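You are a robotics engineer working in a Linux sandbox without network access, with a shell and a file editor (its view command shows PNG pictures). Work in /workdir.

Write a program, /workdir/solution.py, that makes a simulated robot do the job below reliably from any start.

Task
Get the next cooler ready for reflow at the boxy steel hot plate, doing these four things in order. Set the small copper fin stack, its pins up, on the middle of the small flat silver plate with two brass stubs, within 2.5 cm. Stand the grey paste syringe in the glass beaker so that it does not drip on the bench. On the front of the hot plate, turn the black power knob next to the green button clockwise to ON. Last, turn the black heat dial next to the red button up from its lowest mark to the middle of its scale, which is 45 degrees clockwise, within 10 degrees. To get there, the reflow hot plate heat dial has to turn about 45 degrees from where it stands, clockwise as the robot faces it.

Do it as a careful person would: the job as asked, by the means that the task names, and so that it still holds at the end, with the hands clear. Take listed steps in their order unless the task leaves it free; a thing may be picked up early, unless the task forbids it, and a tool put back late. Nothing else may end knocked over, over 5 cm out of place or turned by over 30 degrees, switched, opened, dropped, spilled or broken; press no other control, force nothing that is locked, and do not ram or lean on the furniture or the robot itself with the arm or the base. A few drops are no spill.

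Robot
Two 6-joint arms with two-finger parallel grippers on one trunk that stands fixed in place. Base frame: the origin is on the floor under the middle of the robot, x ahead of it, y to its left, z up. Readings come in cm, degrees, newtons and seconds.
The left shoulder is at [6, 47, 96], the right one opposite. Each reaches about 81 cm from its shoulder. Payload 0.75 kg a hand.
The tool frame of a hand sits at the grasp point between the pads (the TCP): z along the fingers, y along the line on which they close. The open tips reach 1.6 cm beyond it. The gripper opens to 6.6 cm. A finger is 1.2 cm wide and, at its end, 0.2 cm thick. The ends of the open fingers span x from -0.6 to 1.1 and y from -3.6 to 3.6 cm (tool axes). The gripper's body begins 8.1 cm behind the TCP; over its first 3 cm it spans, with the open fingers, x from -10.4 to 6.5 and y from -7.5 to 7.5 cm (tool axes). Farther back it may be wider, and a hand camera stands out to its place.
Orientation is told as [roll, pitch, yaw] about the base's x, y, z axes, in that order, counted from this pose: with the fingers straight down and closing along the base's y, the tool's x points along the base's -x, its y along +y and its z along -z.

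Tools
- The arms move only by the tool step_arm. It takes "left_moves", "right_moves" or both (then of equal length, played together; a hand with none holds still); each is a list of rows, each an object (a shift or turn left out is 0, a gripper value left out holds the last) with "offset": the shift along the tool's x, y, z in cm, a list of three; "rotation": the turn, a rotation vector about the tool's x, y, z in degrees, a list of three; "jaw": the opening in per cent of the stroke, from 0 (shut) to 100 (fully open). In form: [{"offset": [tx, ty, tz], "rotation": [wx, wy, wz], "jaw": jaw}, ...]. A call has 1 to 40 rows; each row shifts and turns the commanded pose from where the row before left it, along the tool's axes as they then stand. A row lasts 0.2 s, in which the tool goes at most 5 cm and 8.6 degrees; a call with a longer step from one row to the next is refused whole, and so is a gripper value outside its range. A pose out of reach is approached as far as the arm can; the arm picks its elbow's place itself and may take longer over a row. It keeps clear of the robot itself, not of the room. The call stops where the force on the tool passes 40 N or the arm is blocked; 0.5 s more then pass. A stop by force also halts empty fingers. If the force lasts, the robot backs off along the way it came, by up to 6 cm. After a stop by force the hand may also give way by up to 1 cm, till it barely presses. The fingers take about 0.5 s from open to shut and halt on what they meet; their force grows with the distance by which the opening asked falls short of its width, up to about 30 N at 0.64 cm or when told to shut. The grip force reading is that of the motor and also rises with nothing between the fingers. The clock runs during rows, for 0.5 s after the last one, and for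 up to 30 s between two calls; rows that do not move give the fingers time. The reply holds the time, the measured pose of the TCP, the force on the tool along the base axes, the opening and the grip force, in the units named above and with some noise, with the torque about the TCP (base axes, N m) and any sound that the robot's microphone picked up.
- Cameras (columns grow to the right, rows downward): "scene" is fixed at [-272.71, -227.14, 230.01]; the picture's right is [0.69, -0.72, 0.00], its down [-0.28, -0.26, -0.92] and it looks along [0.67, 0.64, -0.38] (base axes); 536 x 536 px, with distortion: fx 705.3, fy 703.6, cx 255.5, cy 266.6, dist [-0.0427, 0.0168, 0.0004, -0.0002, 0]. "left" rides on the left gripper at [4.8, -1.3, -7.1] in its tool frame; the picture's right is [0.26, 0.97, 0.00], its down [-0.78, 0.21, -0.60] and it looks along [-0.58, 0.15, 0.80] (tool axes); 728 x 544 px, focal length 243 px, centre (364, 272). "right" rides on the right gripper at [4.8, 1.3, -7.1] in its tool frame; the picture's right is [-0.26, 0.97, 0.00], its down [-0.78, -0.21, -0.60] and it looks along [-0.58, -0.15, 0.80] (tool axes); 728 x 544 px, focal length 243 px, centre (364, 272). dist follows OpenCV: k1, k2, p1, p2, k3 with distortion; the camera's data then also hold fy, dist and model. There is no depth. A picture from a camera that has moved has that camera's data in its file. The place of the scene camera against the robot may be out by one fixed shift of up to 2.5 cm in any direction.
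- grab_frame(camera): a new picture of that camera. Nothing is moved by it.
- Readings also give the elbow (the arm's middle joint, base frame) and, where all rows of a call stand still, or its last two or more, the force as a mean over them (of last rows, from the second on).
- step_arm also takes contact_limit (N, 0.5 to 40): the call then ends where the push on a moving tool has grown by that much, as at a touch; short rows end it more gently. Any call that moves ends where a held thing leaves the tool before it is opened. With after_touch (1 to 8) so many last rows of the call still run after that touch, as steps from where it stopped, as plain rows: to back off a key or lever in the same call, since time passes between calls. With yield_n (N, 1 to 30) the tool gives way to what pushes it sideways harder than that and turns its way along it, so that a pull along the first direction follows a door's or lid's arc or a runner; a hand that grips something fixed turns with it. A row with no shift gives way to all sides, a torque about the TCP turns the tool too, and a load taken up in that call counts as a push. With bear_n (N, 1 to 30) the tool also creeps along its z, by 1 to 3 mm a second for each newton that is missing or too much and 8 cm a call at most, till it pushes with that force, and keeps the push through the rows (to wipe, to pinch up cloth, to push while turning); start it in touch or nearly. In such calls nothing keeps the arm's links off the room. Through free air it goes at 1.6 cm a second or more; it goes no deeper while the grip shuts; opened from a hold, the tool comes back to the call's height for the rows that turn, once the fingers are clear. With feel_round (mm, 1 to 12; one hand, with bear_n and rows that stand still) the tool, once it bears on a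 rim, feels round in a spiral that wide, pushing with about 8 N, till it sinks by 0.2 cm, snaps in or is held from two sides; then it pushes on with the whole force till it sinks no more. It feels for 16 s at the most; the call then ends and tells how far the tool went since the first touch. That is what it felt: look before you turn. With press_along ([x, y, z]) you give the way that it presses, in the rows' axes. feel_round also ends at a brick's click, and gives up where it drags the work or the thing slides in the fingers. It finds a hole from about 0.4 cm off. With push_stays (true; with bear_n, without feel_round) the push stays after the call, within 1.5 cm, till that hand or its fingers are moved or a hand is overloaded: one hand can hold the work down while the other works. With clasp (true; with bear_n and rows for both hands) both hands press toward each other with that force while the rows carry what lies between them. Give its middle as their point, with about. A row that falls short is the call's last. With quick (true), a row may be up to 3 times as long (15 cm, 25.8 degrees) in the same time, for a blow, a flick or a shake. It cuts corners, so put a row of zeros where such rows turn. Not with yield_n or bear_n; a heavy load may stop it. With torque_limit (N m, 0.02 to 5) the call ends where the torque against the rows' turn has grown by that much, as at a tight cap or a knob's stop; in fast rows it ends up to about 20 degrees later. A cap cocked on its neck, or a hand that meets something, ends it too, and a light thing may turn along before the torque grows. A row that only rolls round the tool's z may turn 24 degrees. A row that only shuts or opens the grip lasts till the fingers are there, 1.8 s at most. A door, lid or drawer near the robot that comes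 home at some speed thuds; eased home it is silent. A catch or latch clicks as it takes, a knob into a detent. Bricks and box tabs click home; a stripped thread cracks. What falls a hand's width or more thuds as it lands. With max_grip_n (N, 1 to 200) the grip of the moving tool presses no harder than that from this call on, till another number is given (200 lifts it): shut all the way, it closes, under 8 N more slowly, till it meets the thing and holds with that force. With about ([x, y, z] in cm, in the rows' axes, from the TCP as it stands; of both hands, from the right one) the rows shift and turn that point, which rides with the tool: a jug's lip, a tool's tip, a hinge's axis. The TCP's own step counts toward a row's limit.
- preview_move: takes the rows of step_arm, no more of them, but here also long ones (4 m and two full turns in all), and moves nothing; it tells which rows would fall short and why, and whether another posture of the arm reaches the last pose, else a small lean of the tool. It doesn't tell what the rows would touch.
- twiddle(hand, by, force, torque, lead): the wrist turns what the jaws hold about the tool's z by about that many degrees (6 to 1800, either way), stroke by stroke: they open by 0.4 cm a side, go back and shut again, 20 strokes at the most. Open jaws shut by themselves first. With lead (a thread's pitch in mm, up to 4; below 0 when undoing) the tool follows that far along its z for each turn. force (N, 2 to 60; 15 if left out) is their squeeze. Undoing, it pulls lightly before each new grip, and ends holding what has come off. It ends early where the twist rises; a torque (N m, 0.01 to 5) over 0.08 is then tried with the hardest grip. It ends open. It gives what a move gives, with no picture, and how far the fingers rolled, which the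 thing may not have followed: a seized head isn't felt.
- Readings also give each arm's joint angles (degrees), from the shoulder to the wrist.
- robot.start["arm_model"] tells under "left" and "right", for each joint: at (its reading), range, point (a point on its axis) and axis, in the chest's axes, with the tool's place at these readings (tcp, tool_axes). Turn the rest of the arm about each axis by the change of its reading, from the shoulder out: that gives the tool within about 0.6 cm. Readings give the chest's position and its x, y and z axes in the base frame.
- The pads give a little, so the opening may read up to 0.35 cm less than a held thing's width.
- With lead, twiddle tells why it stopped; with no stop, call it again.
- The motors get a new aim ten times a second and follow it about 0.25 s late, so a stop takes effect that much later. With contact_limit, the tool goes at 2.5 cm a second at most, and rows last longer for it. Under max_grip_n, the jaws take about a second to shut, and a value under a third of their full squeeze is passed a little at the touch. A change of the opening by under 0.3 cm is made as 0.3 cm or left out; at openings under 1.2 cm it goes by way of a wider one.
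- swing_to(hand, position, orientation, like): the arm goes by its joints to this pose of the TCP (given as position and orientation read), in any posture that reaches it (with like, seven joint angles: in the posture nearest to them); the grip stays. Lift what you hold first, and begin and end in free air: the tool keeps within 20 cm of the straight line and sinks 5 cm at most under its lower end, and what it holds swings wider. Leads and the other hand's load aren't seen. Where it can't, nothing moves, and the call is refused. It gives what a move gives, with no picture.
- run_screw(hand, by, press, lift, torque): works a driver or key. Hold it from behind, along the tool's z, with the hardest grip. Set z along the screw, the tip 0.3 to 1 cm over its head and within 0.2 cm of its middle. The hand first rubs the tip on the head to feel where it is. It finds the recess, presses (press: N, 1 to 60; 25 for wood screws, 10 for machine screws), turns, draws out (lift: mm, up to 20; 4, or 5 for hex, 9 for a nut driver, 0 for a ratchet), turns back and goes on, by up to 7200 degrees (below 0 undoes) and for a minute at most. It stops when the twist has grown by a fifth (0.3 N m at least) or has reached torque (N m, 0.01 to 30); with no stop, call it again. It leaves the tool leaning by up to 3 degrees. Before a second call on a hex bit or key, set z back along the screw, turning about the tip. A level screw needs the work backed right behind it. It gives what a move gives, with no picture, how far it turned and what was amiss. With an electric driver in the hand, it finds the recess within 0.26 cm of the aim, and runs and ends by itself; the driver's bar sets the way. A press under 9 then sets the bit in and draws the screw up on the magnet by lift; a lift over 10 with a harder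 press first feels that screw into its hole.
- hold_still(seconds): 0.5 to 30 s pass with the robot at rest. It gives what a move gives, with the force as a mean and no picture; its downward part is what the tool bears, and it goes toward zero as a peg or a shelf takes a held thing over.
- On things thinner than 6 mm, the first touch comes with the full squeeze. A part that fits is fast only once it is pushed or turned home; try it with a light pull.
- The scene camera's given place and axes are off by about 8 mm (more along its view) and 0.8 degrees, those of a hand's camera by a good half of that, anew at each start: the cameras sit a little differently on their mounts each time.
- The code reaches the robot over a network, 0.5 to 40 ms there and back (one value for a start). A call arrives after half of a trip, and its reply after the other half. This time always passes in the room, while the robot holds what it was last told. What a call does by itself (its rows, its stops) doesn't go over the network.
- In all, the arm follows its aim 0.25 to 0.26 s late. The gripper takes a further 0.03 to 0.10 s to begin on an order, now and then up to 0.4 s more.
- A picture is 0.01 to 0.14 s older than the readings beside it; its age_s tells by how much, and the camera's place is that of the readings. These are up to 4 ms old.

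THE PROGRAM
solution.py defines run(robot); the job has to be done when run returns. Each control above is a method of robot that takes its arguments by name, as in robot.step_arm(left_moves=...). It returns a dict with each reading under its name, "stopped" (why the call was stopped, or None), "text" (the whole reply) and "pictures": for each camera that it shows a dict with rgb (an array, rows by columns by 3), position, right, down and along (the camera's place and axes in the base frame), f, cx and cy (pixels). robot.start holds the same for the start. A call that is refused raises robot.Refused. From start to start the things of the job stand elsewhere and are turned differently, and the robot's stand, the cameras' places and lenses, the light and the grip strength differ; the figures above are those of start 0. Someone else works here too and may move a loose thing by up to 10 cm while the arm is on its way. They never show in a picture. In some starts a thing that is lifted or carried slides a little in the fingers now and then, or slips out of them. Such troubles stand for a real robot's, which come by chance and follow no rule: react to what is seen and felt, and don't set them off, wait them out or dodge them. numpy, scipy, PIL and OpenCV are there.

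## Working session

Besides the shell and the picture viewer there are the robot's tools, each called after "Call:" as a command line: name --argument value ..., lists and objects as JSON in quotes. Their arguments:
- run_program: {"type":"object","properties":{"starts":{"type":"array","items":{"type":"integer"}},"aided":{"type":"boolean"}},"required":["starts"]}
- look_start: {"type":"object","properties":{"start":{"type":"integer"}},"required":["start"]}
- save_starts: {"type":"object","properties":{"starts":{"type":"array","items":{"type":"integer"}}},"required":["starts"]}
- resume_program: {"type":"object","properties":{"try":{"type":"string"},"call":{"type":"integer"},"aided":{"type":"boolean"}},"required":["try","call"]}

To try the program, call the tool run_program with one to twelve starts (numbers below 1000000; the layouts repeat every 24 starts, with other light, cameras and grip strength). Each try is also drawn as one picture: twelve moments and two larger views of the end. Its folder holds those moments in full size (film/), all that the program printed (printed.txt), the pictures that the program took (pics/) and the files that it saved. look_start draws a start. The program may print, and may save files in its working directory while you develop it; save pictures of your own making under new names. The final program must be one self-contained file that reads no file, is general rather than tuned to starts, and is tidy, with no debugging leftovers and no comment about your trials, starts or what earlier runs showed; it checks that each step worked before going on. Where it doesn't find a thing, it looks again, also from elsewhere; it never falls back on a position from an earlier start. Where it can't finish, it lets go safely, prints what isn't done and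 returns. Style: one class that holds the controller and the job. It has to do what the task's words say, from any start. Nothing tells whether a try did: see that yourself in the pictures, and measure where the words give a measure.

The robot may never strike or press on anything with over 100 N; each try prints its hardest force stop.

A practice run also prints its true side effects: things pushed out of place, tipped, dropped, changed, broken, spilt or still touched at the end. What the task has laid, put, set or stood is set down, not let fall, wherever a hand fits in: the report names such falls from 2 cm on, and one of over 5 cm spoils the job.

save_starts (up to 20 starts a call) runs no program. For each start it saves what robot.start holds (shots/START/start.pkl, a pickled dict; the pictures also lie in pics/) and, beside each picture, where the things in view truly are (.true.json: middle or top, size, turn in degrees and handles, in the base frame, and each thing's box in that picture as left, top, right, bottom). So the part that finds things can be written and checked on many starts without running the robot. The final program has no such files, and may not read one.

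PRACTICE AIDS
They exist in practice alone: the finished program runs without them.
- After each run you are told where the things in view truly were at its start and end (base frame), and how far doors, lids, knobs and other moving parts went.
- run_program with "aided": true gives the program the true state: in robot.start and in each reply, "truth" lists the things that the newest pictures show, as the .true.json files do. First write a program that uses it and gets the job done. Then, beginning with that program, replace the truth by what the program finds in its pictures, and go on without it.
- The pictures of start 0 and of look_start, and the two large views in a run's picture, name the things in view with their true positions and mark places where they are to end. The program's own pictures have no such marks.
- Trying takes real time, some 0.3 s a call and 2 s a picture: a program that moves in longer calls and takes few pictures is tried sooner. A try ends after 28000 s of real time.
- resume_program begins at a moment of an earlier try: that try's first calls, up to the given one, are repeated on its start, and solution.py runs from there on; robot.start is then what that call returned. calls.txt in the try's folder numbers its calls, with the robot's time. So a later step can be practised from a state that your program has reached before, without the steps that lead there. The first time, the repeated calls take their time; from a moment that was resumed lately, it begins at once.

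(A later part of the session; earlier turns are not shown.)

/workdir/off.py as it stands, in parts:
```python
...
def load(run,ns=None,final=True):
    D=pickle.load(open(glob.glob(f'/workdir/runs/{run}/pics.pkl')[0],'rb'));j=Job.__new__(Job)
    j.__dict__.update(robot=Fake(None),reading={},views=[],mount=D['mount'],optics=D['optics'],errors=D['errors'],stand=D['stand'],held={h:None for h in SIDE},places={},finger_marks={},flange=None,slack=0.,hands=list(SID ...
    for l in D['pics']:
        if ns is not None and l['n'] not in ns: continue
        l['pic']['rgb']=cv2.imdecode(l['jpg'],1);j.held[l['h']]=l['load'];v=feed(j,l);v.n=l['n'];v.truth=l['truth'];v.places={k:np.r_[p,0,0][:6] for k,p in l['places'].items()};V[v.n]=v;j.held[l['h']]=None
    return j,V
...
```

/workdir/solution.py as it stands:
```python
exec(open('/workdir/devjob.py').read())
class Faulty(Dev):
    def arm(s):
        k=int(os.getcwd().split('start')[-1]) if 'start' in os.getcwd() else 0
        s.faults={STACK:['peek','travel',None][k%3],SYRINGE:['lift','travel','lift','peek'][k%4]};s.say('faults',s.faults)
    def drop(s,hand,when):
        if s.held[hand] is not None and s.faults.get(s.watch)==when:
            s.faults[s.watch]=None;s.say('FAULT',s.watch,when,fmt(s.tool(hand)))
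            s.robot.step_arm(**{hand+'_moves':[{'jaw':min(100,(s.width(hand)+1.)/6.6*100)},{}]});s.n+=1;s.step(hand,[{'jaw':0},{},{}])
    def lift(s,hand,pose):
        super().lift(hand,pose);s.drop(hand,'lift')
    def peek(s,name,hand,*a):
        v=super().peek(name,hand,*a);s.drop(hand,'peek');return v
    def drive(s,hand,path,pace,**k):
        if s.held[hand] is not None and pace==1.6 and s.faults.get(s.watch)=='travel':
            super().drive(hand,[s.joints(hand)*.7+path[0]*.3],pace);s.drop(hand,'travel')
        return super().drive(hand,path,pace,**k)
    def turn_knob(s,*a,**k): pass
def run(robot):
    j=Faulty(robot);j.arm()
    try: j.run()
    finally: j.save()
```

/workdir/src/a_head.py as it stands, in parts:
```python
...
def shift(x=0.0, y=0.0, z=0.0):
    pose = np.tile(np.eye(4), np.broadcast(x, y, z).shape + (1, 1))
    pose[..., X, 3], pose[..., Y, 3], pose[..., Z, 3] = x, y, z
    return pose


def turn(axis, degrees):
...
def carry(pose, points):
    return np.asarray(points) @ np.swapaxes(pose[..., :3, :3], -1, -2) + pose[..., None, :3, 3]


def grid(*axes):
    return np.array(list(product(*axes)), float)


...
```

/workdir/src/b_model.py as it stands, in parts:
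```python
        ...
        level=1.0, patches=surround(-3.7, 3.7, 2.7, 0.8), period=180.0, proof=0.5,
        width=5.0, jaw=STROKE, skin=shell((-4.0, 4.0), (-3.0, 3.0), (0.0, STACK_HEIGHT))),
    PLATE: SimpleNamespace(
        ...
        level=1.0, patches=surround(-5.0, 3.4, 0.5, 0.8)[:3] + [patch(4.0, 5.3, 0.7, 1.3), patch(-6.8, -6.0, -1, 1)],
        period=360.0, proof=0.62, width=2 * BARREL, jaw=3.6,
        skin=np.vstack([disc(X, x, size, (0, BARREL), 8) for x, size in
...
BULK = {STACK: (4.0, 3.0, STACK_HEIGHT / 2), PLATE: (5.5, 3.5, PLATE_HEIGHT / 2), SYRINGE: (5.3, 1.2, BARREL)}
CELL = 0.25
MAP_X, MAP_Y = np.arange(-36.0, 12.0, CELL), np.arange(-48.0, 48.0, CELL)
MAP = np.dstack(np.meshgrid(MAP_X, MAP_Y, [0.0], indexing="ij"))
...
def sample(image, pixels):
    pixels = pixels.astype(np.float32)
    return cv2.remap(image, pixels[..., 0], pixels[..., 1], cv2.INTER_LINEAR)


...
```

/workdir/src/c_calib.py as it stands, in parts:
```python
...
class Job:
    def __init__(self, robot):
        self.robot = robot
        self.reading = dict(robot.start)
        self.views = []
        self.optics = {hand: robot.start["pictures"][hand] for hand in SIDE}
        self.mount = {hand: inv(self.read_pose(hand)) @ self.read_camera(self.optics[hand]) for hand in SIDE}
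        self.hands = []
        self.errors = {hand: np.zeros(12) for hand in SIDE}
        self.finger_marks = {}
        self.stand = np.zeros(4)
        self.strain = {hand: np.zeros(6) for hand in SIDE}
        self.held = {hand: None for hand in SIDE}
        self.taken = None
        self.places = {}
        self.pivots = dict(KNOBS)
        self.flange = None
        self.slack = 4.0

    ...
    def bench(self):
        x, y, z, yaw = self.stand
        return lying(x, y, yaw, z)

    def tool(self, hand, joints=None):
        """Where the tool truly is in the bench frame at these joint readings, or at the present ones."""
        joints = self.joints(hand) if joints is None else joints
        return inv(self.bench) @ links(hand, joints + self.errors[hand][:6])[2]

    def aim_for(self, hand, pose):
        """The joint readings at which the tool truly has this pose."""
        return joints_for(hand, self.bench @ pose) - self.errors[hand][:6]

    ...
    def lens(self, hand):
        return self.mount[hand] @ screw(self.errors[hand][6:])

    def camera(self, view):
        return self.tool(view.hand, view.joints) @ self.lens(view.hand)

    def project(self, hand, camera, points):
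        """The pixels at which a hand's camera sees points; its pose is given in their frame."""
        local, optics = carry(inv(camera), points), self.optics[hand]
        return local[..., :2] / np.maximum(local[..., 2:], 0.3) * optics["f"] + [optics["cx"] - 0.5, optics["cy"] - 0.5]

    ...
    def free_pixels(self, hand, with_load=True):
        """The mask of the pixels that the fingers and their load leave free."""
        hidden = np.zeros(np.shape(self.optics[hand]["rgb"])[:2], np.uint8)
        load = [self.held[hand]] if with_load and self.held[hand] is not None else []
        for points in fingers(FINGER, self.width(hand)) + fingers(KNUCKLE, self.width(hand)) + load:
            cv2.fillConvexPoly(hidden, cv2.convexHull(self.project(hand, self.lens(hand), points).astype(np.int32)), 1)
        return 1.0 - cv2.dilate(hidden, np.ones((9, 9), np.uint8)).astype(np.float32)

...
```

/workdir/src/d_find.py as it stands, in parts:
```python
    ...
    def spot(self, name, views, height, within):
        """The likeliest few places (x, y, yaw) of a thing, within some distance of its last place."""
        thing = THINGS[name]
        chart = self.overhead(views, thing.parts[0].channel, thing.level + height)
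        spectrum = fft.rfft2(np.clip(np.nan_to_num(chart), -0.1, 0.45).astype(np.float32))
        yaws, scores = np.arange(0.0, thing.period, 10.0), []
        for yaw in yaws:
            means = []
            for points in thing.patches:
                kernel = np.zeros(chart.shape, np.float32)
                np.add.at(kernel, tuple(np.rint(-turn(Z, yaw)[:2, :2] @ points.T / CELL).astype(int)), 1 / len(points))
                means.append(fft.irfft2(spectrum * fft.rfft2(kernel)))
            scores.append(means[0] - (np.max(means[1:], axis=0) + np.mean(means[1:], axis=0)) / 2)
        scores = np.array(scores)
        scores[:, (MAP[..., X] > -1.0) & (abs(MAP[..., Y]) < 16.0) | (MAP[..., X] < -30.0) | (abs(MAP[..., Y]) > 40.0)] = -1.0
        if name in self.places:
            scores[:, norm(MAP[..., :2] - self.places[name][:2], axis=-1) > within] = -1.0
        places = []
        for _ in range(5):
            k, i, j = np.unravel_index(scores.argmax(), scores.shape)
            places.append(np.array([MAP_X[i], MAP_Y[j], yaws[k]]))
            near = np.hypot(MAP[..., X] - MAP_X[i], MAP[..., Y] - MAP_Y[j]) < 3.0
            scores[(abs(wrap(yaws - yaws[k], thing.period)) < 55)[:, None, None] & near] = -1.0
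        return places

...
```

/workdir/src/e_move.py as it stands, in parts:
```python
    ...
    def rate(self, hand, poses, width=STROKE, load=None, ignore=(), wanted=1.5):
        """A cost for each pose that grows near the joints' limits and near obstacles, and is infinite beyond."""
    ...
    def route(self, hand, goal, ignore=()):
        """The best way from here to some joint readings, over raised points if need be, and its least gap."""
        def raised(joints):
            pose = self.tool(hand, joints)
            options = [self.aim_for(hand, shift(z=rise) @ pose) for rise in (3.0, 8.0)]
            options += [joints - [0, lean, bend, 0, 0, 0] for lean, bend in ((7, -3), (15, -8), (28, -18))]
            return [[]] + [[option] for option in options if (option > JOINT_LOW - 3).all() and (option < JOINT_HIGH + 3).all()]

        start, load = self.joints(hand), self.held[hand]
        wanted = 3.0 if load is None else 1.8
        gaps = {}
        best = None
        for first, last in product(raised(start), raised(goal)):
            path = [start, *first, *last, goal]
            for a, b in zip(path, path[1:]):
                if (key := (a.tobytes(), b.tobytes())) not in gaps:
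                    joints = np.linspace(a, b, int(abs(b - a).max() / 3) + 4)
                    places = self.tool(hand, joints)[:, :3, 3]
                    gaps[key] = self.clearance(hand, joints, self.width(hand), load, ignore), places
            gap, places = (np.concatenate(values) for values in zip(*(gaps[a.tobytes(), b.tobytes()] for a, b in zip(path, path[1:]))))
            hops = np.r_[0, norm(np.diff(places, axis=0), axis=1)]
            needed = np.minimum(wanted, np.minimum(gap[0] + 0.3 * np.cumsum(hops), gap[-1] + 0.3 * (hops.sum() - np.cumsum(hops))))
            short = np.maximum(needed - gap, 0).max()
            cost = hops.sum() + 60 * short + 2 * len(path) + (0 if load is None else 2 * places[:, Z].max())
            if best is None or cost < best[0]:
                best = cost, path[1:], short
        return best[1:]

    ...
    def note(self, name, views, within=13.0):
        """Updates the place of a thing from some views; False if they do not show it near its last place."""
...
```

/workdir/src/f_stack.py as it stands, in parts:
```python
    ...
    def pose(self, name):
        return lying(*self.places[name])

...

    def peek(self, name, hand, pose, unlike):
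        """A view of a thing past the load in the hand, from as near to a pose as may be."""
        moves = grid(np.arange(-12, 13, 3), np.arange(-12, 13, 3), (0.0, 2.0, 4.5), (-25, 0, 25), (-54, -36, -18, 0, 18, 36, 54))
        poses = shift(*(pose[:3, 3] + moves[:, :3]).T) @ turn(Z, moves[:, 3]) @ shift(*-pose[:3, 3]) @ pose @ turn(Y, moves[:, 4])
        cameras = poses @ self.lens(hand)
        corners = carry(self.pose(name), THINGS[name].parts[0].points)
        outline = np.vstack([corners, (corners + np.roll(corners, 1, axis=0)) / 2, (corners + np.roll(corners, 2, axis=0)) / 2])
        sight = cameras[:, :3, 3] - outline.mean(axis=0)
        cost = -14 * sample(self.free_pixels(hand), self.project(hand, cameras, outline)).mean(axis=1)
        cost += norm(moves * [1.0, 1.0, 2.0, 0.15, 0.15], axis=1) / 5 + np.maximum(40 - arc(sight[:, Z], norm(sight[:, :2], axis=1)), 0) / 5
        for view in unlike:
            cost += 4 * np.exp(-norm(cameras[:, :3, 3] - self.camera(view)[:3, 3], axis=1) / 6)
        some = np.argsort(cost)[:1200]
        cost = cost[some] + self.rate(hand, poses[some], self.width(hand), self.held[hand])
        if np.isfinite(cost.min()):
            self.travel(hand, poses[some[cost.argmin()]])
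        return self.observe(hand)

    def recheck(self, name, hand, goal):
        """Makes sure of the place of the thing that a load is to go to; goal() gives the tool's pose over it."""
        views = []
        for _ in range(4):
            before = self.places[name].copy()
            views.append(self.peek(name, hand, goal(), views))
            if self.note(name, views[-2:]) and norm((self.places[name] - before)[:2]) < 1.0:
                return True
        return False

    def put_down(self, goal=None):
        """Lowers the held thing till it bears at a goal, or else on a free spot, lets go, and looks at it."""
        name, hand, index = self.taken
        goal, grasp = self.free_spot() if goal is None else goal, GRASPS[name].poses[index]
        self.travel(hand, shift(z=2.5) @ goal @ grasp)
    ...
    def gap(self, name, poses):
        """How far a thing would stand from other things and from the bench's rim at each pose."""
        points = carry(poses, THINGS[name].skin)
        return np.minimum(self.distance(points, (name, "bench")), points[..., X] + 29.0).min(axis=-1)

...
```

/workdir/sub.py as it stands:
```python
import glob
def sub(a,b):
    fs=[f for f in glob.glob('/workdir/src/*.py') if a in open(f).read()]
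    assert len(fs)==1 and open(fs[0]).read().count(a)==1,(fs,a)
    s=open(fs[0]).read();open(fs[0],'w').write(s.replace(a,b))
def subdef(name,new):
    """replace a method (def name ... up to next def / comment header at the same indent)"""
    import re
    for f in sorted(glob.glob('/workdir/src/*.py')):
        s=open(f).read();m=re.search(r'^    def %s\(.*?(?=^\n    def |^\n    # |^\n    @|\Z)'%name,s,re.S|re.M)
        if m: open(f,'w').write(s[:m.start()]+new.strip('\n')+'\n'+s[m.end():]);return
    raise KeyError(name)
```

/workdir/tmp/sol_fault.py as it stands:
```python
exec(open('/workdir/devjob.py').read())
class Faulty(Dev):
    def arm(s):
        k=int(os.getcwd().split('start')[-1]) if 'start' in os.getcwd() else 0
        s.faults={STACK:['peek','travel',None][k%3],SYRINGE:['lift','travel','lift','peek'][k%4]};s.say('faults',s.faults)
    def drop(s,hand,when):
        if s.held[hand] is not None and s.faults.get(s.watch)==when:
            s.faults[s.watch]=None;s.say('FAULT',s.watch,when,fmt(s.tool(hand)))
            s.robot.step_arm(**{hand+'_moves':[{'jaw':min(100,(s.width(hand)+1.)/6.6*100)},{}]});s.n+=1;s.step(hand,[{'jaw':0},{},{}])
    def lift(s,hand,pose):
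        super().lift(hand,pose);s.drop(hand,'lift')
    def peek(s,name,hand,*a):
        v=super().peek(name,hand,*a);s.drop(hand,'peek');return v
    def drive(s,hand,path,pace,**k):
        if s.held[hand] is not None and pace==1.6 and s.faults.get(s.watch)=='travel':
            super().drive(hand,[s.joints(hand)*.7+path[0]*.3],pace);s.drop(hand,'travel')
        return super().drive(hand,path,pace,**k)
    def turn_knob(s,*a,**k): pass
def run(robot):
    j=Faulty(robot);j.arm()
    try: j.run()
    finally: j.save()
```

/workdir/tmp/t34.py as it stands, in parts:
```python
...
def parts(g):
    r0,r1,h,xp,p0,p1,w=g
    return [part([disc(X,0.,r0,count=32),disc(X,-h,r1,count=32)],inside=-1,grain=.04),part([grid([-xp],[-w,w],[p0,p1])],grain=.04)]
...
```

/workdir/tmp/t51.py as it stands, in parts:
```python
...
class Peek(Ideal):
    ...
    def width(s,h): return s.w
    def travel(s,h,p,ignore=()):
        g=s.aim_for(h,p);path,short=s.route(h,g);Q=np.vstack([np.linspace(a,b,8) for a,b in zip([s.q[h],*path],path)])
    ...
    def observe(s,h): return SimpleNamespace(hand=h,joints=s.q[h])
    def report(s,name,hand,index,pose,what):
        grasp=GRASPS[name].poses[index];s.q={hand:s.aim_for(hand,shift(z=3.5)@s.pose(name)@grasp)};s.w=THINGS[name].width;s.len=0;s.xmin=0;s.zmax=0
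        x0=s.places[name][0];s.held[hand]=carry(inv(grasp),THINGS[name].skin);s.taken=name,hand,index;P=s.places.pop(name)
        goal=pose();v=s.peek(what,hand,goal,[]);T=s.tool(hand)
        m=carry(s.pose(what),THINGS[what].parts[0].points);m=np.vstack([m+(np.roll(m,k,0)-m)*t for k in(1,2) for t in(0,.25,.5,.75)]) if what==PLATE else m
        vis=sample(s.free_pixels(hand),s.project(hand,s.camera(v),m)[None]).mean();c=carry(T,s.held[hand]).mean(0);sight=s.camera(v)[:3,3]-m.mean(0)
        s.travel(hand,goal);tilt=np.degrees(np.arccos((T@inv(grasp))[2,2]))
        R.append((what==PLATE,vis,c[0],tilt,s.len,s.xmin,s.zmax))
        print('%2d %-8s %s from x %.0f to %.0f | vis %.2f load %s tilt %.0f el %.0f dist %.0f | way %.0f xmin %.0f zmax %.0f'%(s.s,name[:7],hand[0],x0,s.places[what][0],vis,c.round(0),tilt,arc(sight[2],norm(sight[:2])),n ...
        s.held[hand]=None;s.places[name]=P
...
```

```bash
cd /workdir; cat > tmp/e3.py <<'EOF'
from sub import *
subdef('peek','''
    def peek(self, name, hand, pose, unlike):
        """A view of a thing past the load, from near the way to a pose. The load stays low and well over the bench."""
        tilts = np.linspace(-1.0, 1.0, 7) * THINGS[self.taken[0]].sway
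        moves = grid(np.arange(-15, 16, 3), np.arange(-15, 16, 3), (-3.0, 0.0, 2.0, 4.5), (-30, 0, 30), tilts)
        poses = shift(*(pose[:3, 3] + moves[:, :3]).T) @ turn(Z, moves[:, 3]) @ shift(*-pose[:3, 3]) @ pose @ turn(Y, moves[:, 4])
        cameras, loads = poses @ self.lens(hand), carry(poses, self.held[hand].mean(axis=0, keepdims=True))[:, 0]
        corners = carry(self.pose(name), THINGS[name].parts[0].points)
        outline = np.vstack([corners, (corners + np.roll(corners, 1, axis=0)) / 2, (corners + np.roll(corners, 2, axis=0)) / 2])
        sight = cameras[:, :3, 3] - outline.mean(axis=0)
        cost = -14 * sample(self.free_pixels(hand), self.project(hand, cameras, outline)).mean(axis=1)
        cost += np.maximum(36 - arc(sight[:, Z], norm(sight[:, :2], axis=1)), 0) / 4
        cost += np.maximum(FRONT + 10.0 - loads[:, X], 0) / 1.5 + np.maximum(loads[:, Z], 6.0) / 4 + abs(moves[:, 4]) / 40
        for end in (self.tool(hand), pose):
            cost += norm((poses - end)[:, :3, 3], axis=1) / 10 + abs(self.aim_for(hand, poses) - self.aim_for(hand, end)).max(axis=1) / 80
        for view in unlike:
            cost += 4 * np.exp(-norm(cameras[:, :3, 3] - self.camera(view)[:3, 3], axis=1) / 6)
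        some = np.argsort(cost)[:2400]
        cost = cost[some] + self.rate(hand, poses[some], self.width(hand), self.held[hand])
        if np.isfinite(cost.min()):
            self.travel(hand, poses[some[cost.argmin()]])
        return self.observe(hand)
''')
sub('width=5.0, jaw=STROKE,','width=5.0, jaw=STROKE, sway=21.0,')
sub('width=2 * BARREL, jaw=3.6,','width=2 * BARREL, jaw=3.6, sway=54.0,')
sub('CELL = 0.25\n','FRONT = -30.0  # the x of the bench\'s front edge\nCELL = 0.25\n')
sub('(MAP[..., X] < -30.0)','(MAP[..., X] < FRONT)')
sub('points[..., X] + 29.0','points[..., X] - FRONT - 1.0')
EOF
PYTHONPATH=. python3 tmp/e3.py
time (python3 tmp/t51.py s & python3 tmp/t51.py y > tmp/y.txt; wait); cat tmp/y.txt
```

```text
 0 fin sta  l from x -23 to -7 | vis 0.84 load [-19.  20.   7.] tilt 7 el 36 dist 19 | way 21 xmin -23 zmax 7
 1 fin sta  l from x -17 to -19 | vis 0.70 load [-13.  15.   5.] tilt nan el 45 dist 12 | way 23 xmin -19 zmax 8
 2 fin sta  r from x -9 to -15 | vis 1.00 load [-6.  9.  9.] tilt 7 el 35 dist 23 | way 43 xmin -15 zmax 15
 3 fin sta  l from x -6 to -15 | vis 1.00 load [-18.   0.   9.] tilt 21 el 41 dist 23 | way 32 xmin -18 zmax 9
 4 fin sta  l from x -11 to -19 | vis 1.00 load [-19.  -6.   5.] tilt 7 el 37 dist 21 | way 33 xmin -19 zmax 10
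 5 fin sta  l from x -10 to -8 | vis 0.80 load [-15.  12.   7.] tilt 21 el 38 dist 19 | way 27 xmin -15 zmax 7
 6 fin sta  l from x -27 to -8 | vis 1.00 load [-20.   7.   5.] tilt 21 el 30 dist 24 | way 34 xmin -27 zmax 8
 7 fin sta  r from x -13 to -11 | vis 1.00 load [-20.  10.  10.] tilt 0 el 37 dist 18 | way 31 xmin -20 zmax 10
 8 fin sta  l from x -8 to -7 | vis 1.00 load [-13.  -1.  10.] tilt 0 el 35 dist 24 | way 32 xmin -13 zmax 13
 9 fin sta  l from x -4 to -17 | vis 0.84 load [-17.   3.   7.] tilt 14 el 39 dist 19 | way 26 xmin -17 zmax 7
10 fin sta  l from x -11 to -6 | vis 0.80 load [-12.  20.   5.] tilt 14 el 46 dist 14 | way 22 xmin -12 zmax 8
11 fin sta  r from x -8 to -19 | vis 1.00 load [-18.   1.   9.] tilt 7 el 36 dist 23 | way 29 xmin -19 zmax 9
12 fin sta  r from x -8 to -7 | vis 1.00 load [-14.  10.  10.] tilt 7 el 36 dist 17 | way 45 xmin -14 zmax 13
13 fin sta  l from x -8 to -17 | vis 0.75 load [-11.  20.   5.] tilt 7 el 48 dist 14 | way 31 xmin -17 zmax 10
14 fin sta  l from x -11 to -17 | vis 1.00 load [-5. 23.  9.] tilt 14 el 38 dist 22 | way 49 xmin -17 zmax 12
15 fin sta  l from x -19 to -16 | vis 0.80 load [-19.  11.   7.] tilt 7 el 33 dist 18 | way 14 xmin -19 zmax 7
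16 fin sta  l from x -9 to -14 | vis 0.84 load [-11.   8.   5.] tilt nan el 39 dist 15 | way 15 xmin -14 zmax 5
17 fin sta  r from x -8 to -15 | vis 0.89 load [-18.   6.   9.] tilt 14 el 38 dist 21 | way 31 xmin -18 zmax 9
18 fin sta  l from x -11 to -20 | vis 0.84 load [-19.   4.   5.] tilt 7 el 36 dist 15 | way 22 xmin -20 zmax 8
19 fin sta  l from x -23 to -17 | vis 1.00 load [-20.  29.   5.] tilt 21 el 38 dist 20 | way 43 xmin -23 zmax 8
20 fin sta  l from x -7 to -9 | vis 1.00 load [-15.   8.  10.] tilt 0 el 41 dist 17 | way 23 xmin -15 zmax 10
21 fin sta  r from x -14 to -16 | vis 1.00 load [-19.   4.   9.] tilt 7 el 31 dist 24 | way 25 xmin -19 zmax 9
22 fin sta  l from x -7 to -16 | vis 0.84 load [-7. 21. 10.] tilt 7 el 53 dist 19 | way 35 xmin -16 zmax 13
23 fin sta  l from x -16 to -9 | vis 1.00 load [-9. 12. 10.] tilt 14 el 33 dist 17 | way 46 xmin -16 zmax 13
[  1.     0.91 -14.82    nan  30.51 -17.66   9.46] [  1.     0.7  -20.19    nan  13.68 -26.6    5.05] [  1.     1.    -4.75    nan  49.07 -11.98  14.91]
 0 syringe  r from x -17 to -22 | vis 1.00 load [-20.  -4.  16.] tilt 14 el 40 dist 18 | way 32 xmin -21 zmax 20
 1 syringe  r from x -23 to -23 | vis 1.00 load [-17. -22.  14.] tilt 63 el 35 dist 16 | way 54 xmin -27 zmax 26
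 2 syringe  r from x -22 to -23 | vis 1.00 load [-18.  -8.  15.] tilt 50 el 40 dist 17 | way 30 xmin -23 zmax 21
 3 syringe  l from x -25 to -26 | vis 1.00 load [-19.  -5.  16.] tilt 19 el 34 dist 22 | way 35 xmin -28 zmax 19
 4 syringe  r from x -20 to -13 | vis 1.00 load [-19. -16.  15.] tilt 44 el 43 dist 15 | way 26 xmin -21 zmax 21
 5 syringe  l from x -23 to -24 | vis 1.00 load [-21.   6.  15.] tilt 43 el 40 dist 18 | way 27 xmin -23 zmax 21
 6 syringe  r from x -12 to -23 | vis 1.00 load [-18. -22.  15.] tilt 39 el 36 dist 17 | way 32 xmin -24 zmax 20
 7 syringe  r from x -20 to -26 | vis 1.00 load [-20. -14.  15.] tilt 44 el 47 dist 16 | way 31 xmin -25 zmax 18
 8 syringe  l from x -18 to -24 | vis 1.00 load [-19.  -4.  15.] tilt 37 el 36 dist 16 | way 29 xmin -24 zmax 20
 9 syringe  l from x -21 to -14 | vis 1.00 load [-20.  -5.  15.] tilt 43 el 33 dist 19 | way 33 xmin -21 zmax 19
10 syringe  r from x -22 to -24 | vis 1.00 load [-19.  -5.  15.] tilt 44 el 44 dist 17 | way 33 xmin -24 zmax 21
11 syringe  r from x -22 to -24 | vis 1.00 load [-17. -17.  15.] tilt 50 el 42 dist 16 | way 36 xmin -24 zmax 21
12 syringe  r from x -23 to -26 | vis 1.00 load [-14. -28.  15.] tilt 43 el 50 dist 21 | way 45 xmin -29 zmax 19
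13 syringe  l from x -19 to -16 | vis 1.00 load [-17.   0.  15.] tilt 50 el 36 dist 18 | way 29 xmin -19 zmax 18
14 syringe  r from x -21 to -23 | vis 1.00 load [-16. -11.  15.] tilt 44 el 47 dist 16 | way 36 xmin -23 zmax 21
15 syringe  r from x -4 to -23 | vis 1.00 load [-17. -11.  15.] tilt 43 el 42 dist 16 | way 32 xmin -24 zmax 19
16 syringe  r from x -25 to -24 | vis 1.00 load [-18. -11.  15.] tilt 43 el 47 dist 16 | way 25 xmin -24 zmax 18
17 syringe  r from x -26 to -23 | vis 1.00 load [-19.  -6.  14.] tilt 56 el 46 dist 22 | way 32 xmin -27 zmax 18
18 syringe  r from x -14 to -24 | vis 0.97 load [-18. -14.  15.] tilt 44 el 40 dist 16 | way 31 xmin -23 zmax 21
19 syringe  r from x -17 to -21 | vis 1.00 load [-19.  -7.  16.] tilt 19 el 43 dist 18 | way 28 xmin -19 zmax 20
20 syringe  l from x -22 to -21 | vis 1.00 load [-21.   0.  15.] tilt 79 el 39 dist 23 | way 32 xmin -22 zmax 21
21 syringe  r from x -24 to -11 | vis 1.00 load [-20. -12.  15.] tilt 37 el 35 dist 17 | way 28 xmin -24 zmax 19
22 syringe  l from x -24 to -26 | vis 1.00 load [-20. -16.  15.] tilt 61 el 32 dist 17 | way 34 xmin -26 zmax 18
23 syringe  r from x -26 to -23 | vis 1.00 load [-16. -18.  15.] tilt 44 el 47 dist 16 | way 39 xmin -27 zmax 21
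[  0.     1.   -18.38  43.94  32.84 -23.76  19.92] [  0.     0.97 -21.21  14.    25.34 -28.68  17.85] [  0.     1.   -13.7   79.    54.21 -18.97  25.96]/workdir/tmp/t51.py:16: RuntimeWarning: invalid value encountered in arccos
  s.travel(hand,goal);tilt=np.degrees(np.arccos((T@inv(grasp))[2,2]))

real	2m11.594s
user	3m56.756s
sys	0m2.936s
```

```bash
cd /workdir; cat > tmp/e4.py <<'EOF'
from sub import *
sub('np.maximum(36 - arc(sight[:, Z], norm(sight[:, :2], axis=1)), 0) / 4','np.maximum(43 - arc(sight[:, Z], norm(sight[:, :2], axis=1)), 0) / 4')
sub('np.maximum(loads[:, Z], 6.0) / 4','np.maximum(loads[:, Z], 6.0) / 5')
EOF
PYTHONPATH=. python3 tmp/e4.py
sed -i 's/goal=pose();v=s.peek(what,hand,goal,\[\]);/goal=pose();t=time.time();v=s.peek(what,hand,goal,[]);t=time.time()-t;/; s/np.arccos((T@inv(grasp))\[2,2\])/np.arccos(min(1,(T@inv(grasp))[2,2]))/; s/s.len,s.xmin,s.zmax))$/s.len,s.xmin,s.zmax))/; s/R.append((what==PLATE,/R.append((t,/' tmp/t51.py
time (python3 tmp/t51.py s & python3 tmp/t51.py y > tmp/y.txt; wait); cat tmp/y.txt
```

```text
 0 fin sta  l from x -23 to -7 | vis 0.89 load [-19.  20.   9.] tilt 14 el 44 dist 21 | way 22 xmin -23 zmax 9
 1 fin sta  l from x -17 to -19 | vis 0.70 load [-13.  15.   5.] tilt 0 el 45 dist 12 | way 23 xmin -19 zmax 8
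 2 fin sta  r from x -9 to -15 | vis 0.80 load [-9. 18.  7.] tilt 0 el 45 dist 14 | way 42 xmin -15 zmax 13
 3 fin sta  l from x -6 to -15 | vis 1.00 load [-18.   0.   9.] tilt 21 el 41 dist 23 | way 32 xmin -18 zmax 9
 4 fin sta  l from x -11 to -19 | vis 0.88 load [-13.   4.   7.] tilt 7 el 59 dist 17 | way 12 xmin -19 zmax 7
 5 fin sta  l from x -10 to -8 | vis 0.80 load [-12.  28.   7.] tilt 14 el 46 dist 15 | way 43 xmin -13 zmax 11
 6 fin sta  l from x -27 to -8 | vis 0.80 load [-8.  8. 10.] tilt 7 el 44 dist 19 | way 37 xmin -27 zmax 10
 7 fin sta  r from x -13 to -11 | vis 0.99 load [-20.  10.   9.] tilt 7 el 40 dist 19 | way 28 xmin -20 zmax 9
 8 fin sta  l from x -8 to -7 | vis 1.00 load [-16.   5.  10.] tilt 7 el 43 dist 22 | way 23 xmin -16 zmax 10
 9 fin sta  l from x -4 to -17 | vis 0.84 load [-17.  22.   7.] tilt 14 el 56 dist 14 | way 44 xmin -17 zmax 20
10 fin sta  l from x -11 to -6 | vis 0.80 load [-12.  20.   5.] tilt 14 el 46 dist 14 | way 22 xmin -12 zmax 8
11 fin sta  r from x -8 to -19 | vis 0.64 load [-16.  17.   7.] tilt 7 el 48 dist 12 | way 17 xmin -19 zmax 7
12 fin sta  r from x -8 to -7 | vis 0.84 load [-8. 10. 10.] tilt 0 el 50 dist 15 | way 46 xmin -11 zmax 13
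13 fin sta  l from x -8 to -17 | vis 0.75 load [-11.  20.   5.] tilt 7 el 48 dist 14 | way 31 xmin -17 zmax 10
14 fin sta  l from x -11 to -17 | vis 0.84 load [-8. 20.  9.] tilt 21 el 48 dist 19 | way 39 xmin -17 zmax 11
15 fin sta  l from x -19 to -16 | vis 0.69 load [-19.  14.   9.] tilt 7 el 43 dist 18 | way 16 xmin -19 zmax 9
16 fin sta  l from x -9 to -14 | vis 0.80 load [-14.   8.   7.] tilt 0 el 41 dist 17 | way 17 xmin -14 zmax 7
17 fin sta  r from x -8 to -15 | vis 0.89 load [-18.   6.   9.] tilt 14 el 38 dist 21 | way 31 xmin -18 zmax 9
18 fin sta  l from x -11 to -20 | vis 0.84 load [-20.   4.   7.] tilt 7 el 47 dist 17 | way 19 xmin -20 zmax 7
19 fin sta  l from x -23 to -17 | vis 1.00 load [-20.  29.   5.] tilt 21 el 38 dist 20 | way 43 xmin -23 zmax 8
20 fin sta  l from x -7 to -9 | vis 1.00 load [-15.   8.  10.] tilt 0 el 41 dist 17 | way 23 xmin -15 zmax 10
21 fin sta  r from x -14 to -16 | vis 0.80 load [-19.  23.  10.] tilt 7 el 43 dist 15 | way 32 xmin -19 zmax 10
22 fin sta  l from x -7 to -16 | vis 0.84 load [-7. 21. 10.] tilt 7 el 53 dist 19 | way 35 xmin -16 zmax 13
23 fin sta  l from x -16 to -9 | vis 0.80 load [-9. 15. 10.] tilt 0 el 45 dist 16 | way 38 xmin -17 zmax 11
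[  0.67   0.84 -14.1    8.46  29.87 -17.63   9.95] [  0.44   0.64 -20.02   0.    12.47 -26.6    6.98] [  0.91   1.    -6.51  21.    45.55 -11.24  19.88]
 0 syringe  r from x -17 to -22 | vis 1.00 load [-20.  -4.  16.] tilt 14 el 40 dist 18 | way 32 xmin -21 zmax 20
 1 syringe  r from x -23 to -23 | vis 1.00 load [-17. -23.  15.] tilt 47 el 43 dist 17 | way 47 xmin -23 zmax 23
 2 syringe  r from x -22 to -23 | vis 1.00 load [-18.  -7.  16.] tilt 32 el 47 dist 18 | way 31 xmin -23 zmax 21
 3 syringe  l from x -25 to -26 | vis 1.00 load [-22.  -8.  16.] tilt 19 el 41 dist 19 | way 32 xmin -29 zmax 19
 4 syringe  r from x -20 to -13 | vis 1.00 load [-19. -16.  15.] tilt 44 el 43 dist 15 | way 26 xmin -21 zmax 21
 5 syringe  l from x -23 to -24 | vis 1.00 load [-19.  10.  16.] tilt 25 el 42 dist 21 | way 31 xmin -23 zmax 21
 6 syringe  r from x -12 to -23 | vis 1.00 load [-18. -20.  16.] tilt 22 el 51 dist 16 | way 31 xmin -24 zmax 20
 7 syringe  r from x -20 to -26 | vis 1.00 load [-20. -14.  15.] tilt 44 el 47 dist 16 | way 31 xmin -25 zmax 18
 8 syringe  l from x -18 to -24 | vis 1.00 load [-19.  -6.  16.] tilt 19 el 52 dist 16 | way 31 xmin -25 zmax 20
 9 syringe  l from x -21 to -14 | vis 0.96 load [-12.  -8.  15.] tilt 43 el 41 dist 16 | way 37 xmin -21 zmax 21
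10 syringe  r from x -22 to -24 | vis 1.00 load [-19.  -5.  15.] tilt 44 el 44 dist 17 | way 33 xmin -24 zmax 21
11 syringe  r from x -22 to -24 | vis 1.00 load [-17. -17.  15.] tilt 50 el 42 dist 16 | way 36 xmin -24 zmax 21
12 syringe  r from x -23 to -26 | vis 1.00 load [-14. -28.  15.] tilt 43 el 50 dist 21 | way 45 xmin -29 zmax 19
13 syringe  l from x -19 to -16 | vis 1.00 load [-20.   0.  18.] tilt 50 el 40 dist 21 | way 29 xmin -20 zmax 18
14 syringe  r from x -21 to -23 | vis 1.00 load [-16. -11.  15.] tilt 44 el 47 dist 16 | way 36 xmin -23 zmax 21
15 syringe  r from x -4 to -23 | vis 1.00 load [-17. -11.  15.] tilt 43 el 42 dist 16 | way 32 xmin -24 zmax 19
16 syringe  r from x -25 to -24 | vis 1.00 load [-18. -11.  15.] tilt 43 el 47 dist 16 | way 25 xmin -24 zmax 18
17 syringe  r from x -26 to -23 | vis 1.00 load [-19.  -6.  14.] tilt 56 el 46 dist 22 | way 32 xmin -27 zmax 18
18 syringe  r from x -14 to -24 | vis 1.00 load [-19. -13.  16.] tilt 28 el 48 dist 17 | way 34 xmin -23 zmax 21
19 syringe  r from x -17 to -21 | vis 1.00 load [-19.  -7.  16.] tilt 19 el 43 dist 18 | way 28 xmin -19 zmax 20
20 syringe  l from x -22 to -21 | vis 1.00 load [-18.   1.  15.] tilt 61 el 42 dist 23 | way 31 xmin -22 zmax 18
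21 syringe  r from x -24 to -11 | vis 1.00 load [-18. -16.  16.] tilt 19 el 46 dist 17 | way 31 xmin -24 zmax 20
22 syringe  l from x -24 to -26 | vis 1.00 load [-20. -12.  15.] tilt 43 el 39 dist 18 | way 34 xmin -26 zmax 21
23 syringe  r from x -26 to -23 | vis 1.00 load [-16. -18.  15.] tilt 44 el 47 dist 16 | way 39 xmin -27 zmax 21
[  0.79   1.   -18.09  37.39  33.06 -23.69  19.91] [  0.59   0.96 -21.75  14.    25.34 -29.03  17.74] [  0.98   1.   -12.42  61.    47.07 -19.37  22.51]
real	1m18.300s
user	2m17.330s
sys	0m3.656s
```

```bash
cd /workdir; cat > tmp/e5.py <<'EOF'
from sub import *
sub('''        cost = -14 * sample(self.free_pixels(hand), self.project(hand, cameras, outline)).mean(axis=1)
''','''        cost = (6 - 5 * sample(self.free_pixels(hand), self.project(hand, cameras, outline)).mean(axis=1)) ** 2
''')
sub('''            options = [self.aim_for(hand, shift(z=rise) @ pose) for rise in (3.0, 8.0)]
''','''            options = [self.aim_for(hand, shift(-back, 0.0, rise) @ pose) for back, rise in ((0.0, 3.0), (0.0, 8.0), (5.0, 1.5))]
''')
EOF
PYTHONPATH=. python3 tmp/e5.py
grep -H "## find" runs/02[0-3]*/log.txt | cut -c1-150 | grep -v start42 | grep -v "start45\|start51"
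time (python3 tmp/t51.py s & python3 tmp/t51.py y > tmp/y.txt; wait); tail -1 tmp/y.txt
```

```text
runs/021_start26/log.txt:97 ## find cold plate 1 None true [-15.   21.4 -73. ] 0.61
runs/021_start31/log.txt:140 ## find fin stack 1 [ -9.8   6.7 174.2   1.4] true [-10.6   6.7   2.5 174.    0. ] 0.95
runs/021_start36/log.txt:121 ## find cold plate 1 None true [ -7.3  10.  -27. ] 0.56
runs/021_start43/log.txt:143 ## find cold plate 1 [-16.5  17.8 103.3   0. ] true [-16.5  17.  -77. ] 0.94
runs/022_start26/log.txt:46 ## find syringe 14 None true [-22.3   2.3   0.9 141.    0. ] 0.59
runs/022_start26/log.txt:106 ## find cold plate 1 None true [-15.   21.4 -73. ] 0.46
runs/022_start37/log.txt:77 ## find cold plate 1 None true [ -16.7   23.4 -104. ] 0.56
runs/023_start40/log.txt:114 ## find fin stack 1 [-13.7  18.   33.3   1.4] true [ -14.4   17.5    2.5 -147.     0. ] 0.89
 0 fin sta  l from x -23 to -7 | vis 0.89 load [-19.  20.   9.] tilt 14 el 44 dist 21 | way 22 xmin -23 zmax 9
 1 fin sta  l from x -17 to -19 | vis 0.70 load [-13.  15.   5.] tilt 0 el 45 dist 12 | way 23 xmin -19 zmax 8
 2 fin sta  r from x -9 to -15 | vis 0.80 load [-9. 18.  7.] tilt 0 el 45 dist 14 | way 41 xmin -15 zmax 9
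 3 fin sta  l from x -6 to -15 | vis 1.00 load [-18.   0.   9.] tilt 21 el 41 dist 23 | way 32 xmin -18 zmax 9
 4 fin sta  l from x -11 to -19 | vis 0.88 load [-13.   4.   7.] tilt 7 el 59 dist 17 | way 12 xmin -19 zmax 7
 5 fin sta  l from x -10 to -8 | vis 0.80 load [-12.  28.   7.] tilt 14 el 46 dist 15 | way 43 xmin -13 zmax 11
 6 fin sta  l from x -27 to -8 | vis 0.80 load [-8.  8. 10.] tilt 7 el 44 dist 19 | way 38 xmin -27 zmax 10
 7 fin sta  r from x -13 to -11 | vis 0.99 load [-20.  10.   9.] tilt 7 el 40 dist 19 | way 28 xmin -20 zmax 9
 8 fin sta  l from x -8 to -7 | vis 1.00 load [-16.   5.  10.] tilt 7 el 43 dist 22 | way 23 xmin -16 zmax 10
 9 fin sta  l from x -4 to -17 | vis 0.84 load [-17.  22.   7.] tilt 14 el 56 dist 14 | way 32 xmin -17 zmax 7
10 fin sta  l from x -11 to -6 | vis 0.80 load [-12.  20.   5.] tilt 14 el 46 dist 14 | way 20 xmin -12 zmax 7
11 fin sta  r from x -8 to -19 | vis 1.00 load [-18.   1.   9.] tilt 7 el 36 dist 23 | way 29 xmin -19 zmax 9
12 fin sta  r from x -8 to -7 | vis 0.84 load [-8. 10. 10.] tilt 0 el 50 dist 15 | way 52 xmin -13 zmax 11
13 fin sta  l from x -8 to -17 | vis 0.75 load [-11.  20.   5.] tilt 7 el 48 dist 14 | way 27 xmin -17 zmax 6
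14 fin sta  l from x -11 to -17 | vis 0.84 load [-8. 20.  9.] tilt 21 el 48 dist 19 | way 40 xmin -17 zmax 9
15 fin sta  l from x -19 to -16 | vis 0.80 load [-19.  11.   7.] tilt 7 el 33 dist 18 | way 14 xmin -19 zmax 7
16 fin sta  l from x -9 to -14 | vis 0.80 load [-14.   8.   7.] tilt 0 el 41 dist 17 | way 17 xmin -14 zmax 7
17 fin sta  r from x -8 to -15 | vis 0.89 load [-18.   6.   9.] tilt 14 el 38 dist 21 | way 31 xmin -18 zmax 9
18 fin sta  l from x -11 to -20 | vis 0.84 load [-20.   4.   7.] tilt 7 el 47 dist 17 | way 20 xmin -20 zmax 7
19 fin sta  l from x -23 to -17 | vis 1.00 load [-20.  29.   5.] tilt 21 el 38 dist 20 | way 45 xmin -25 zmax 8
20 fin sta  l from x -7 to -9 | vis 1.00 load [-15.   8.  10.] tilt 0 el 41 dist 17 | way 23 xmin -15 zmax 10
21 fin sta  r from x -14 to -16 | vis 0.80 load [-19.  23.  10.] tilt 7 el 43 dist 15 | way 32 xmin -19 zmax 10
22 fin sta  l from x -7 to -16 | vis 0.84 load [-7. 21. 10.] tilt 7 el 53 dist 19 | way 34 xmin -16 zmax 10
23 fin sta  l from x -16 to -9 | vis 0.80 load [-9. 15. 10.] tilt 0 el 45 dist 16 | way 38 xmin -17 zmax 11
[  0.8    0.86 -14.21   8.46  29.94 -17.78   8.69] [  0.55   0.7  -20.02   0.    12.47 -26.6    6.15] [  1.18   1.    -6.51  21.    52.44 -11.98  11.05]
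[  0.87   1.   -18.09  37.39  33.03 -23.69  19.72] [  0.68   0.96 -21.75  14.    24.51 -29.03  17.74] [  1.21   1.   -12.42  61.    47.07 -19.37  22.51]
real	1m24.755s
user	2m28.451s
sys	0m3.435s
```

```bash
cd /workdir; cat > tmp/e6.py <<'EOF'
from sub import *
sub('''            cost = hops.sum() + 60 * short + 2 * len(path) + (0 if load is None else 2 * places[:, Z].max())
''','''            cost = hops.sum() + 60 * short + 2 * len(path)
            if load is not None:
                cost += 2 * places[:, Z].max() + 2 * max(FRONT + 10.0 - places[:, X].min(), 0.0)
''')
subdef('recheck','''
    def recheck(self, name, hand, goal):
        """Makes sure of the place of the thing that a load is to go to; goal() gives the tool's pose over it.

        False calls for a search with empty hands. After one, that place stands unless a view shows otherwise.
        """
        views = []
        for _ in range(3):
            before = self.places[name].copy()
            views.append(self.peek(name, hand, goal(), views))
            if self.note(name, views[-2:]) and norm((self.places[name] - before)[:2]) < 1.2:
                return True
        return name in self.sought
''')
sub('''        views = []
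        if name in self.places:
            x, y = self.places[name][:2]
''','''        views = []
        if name in self.places:
            self.sought.add(name)
            x, y = self.places[name][:2]
''')
sub('''        self.places = {}
''','''        self.places = {}
        self.sought = set()
''')
EOF
PYTHONPATH=. python3 tmp/e6.py; sed -i 's/places={},finger_marks/places={},sought=set(),finger_marks/' off.py; cp tmp/sol_fault.py solution.py
```

```text
(no output)
```

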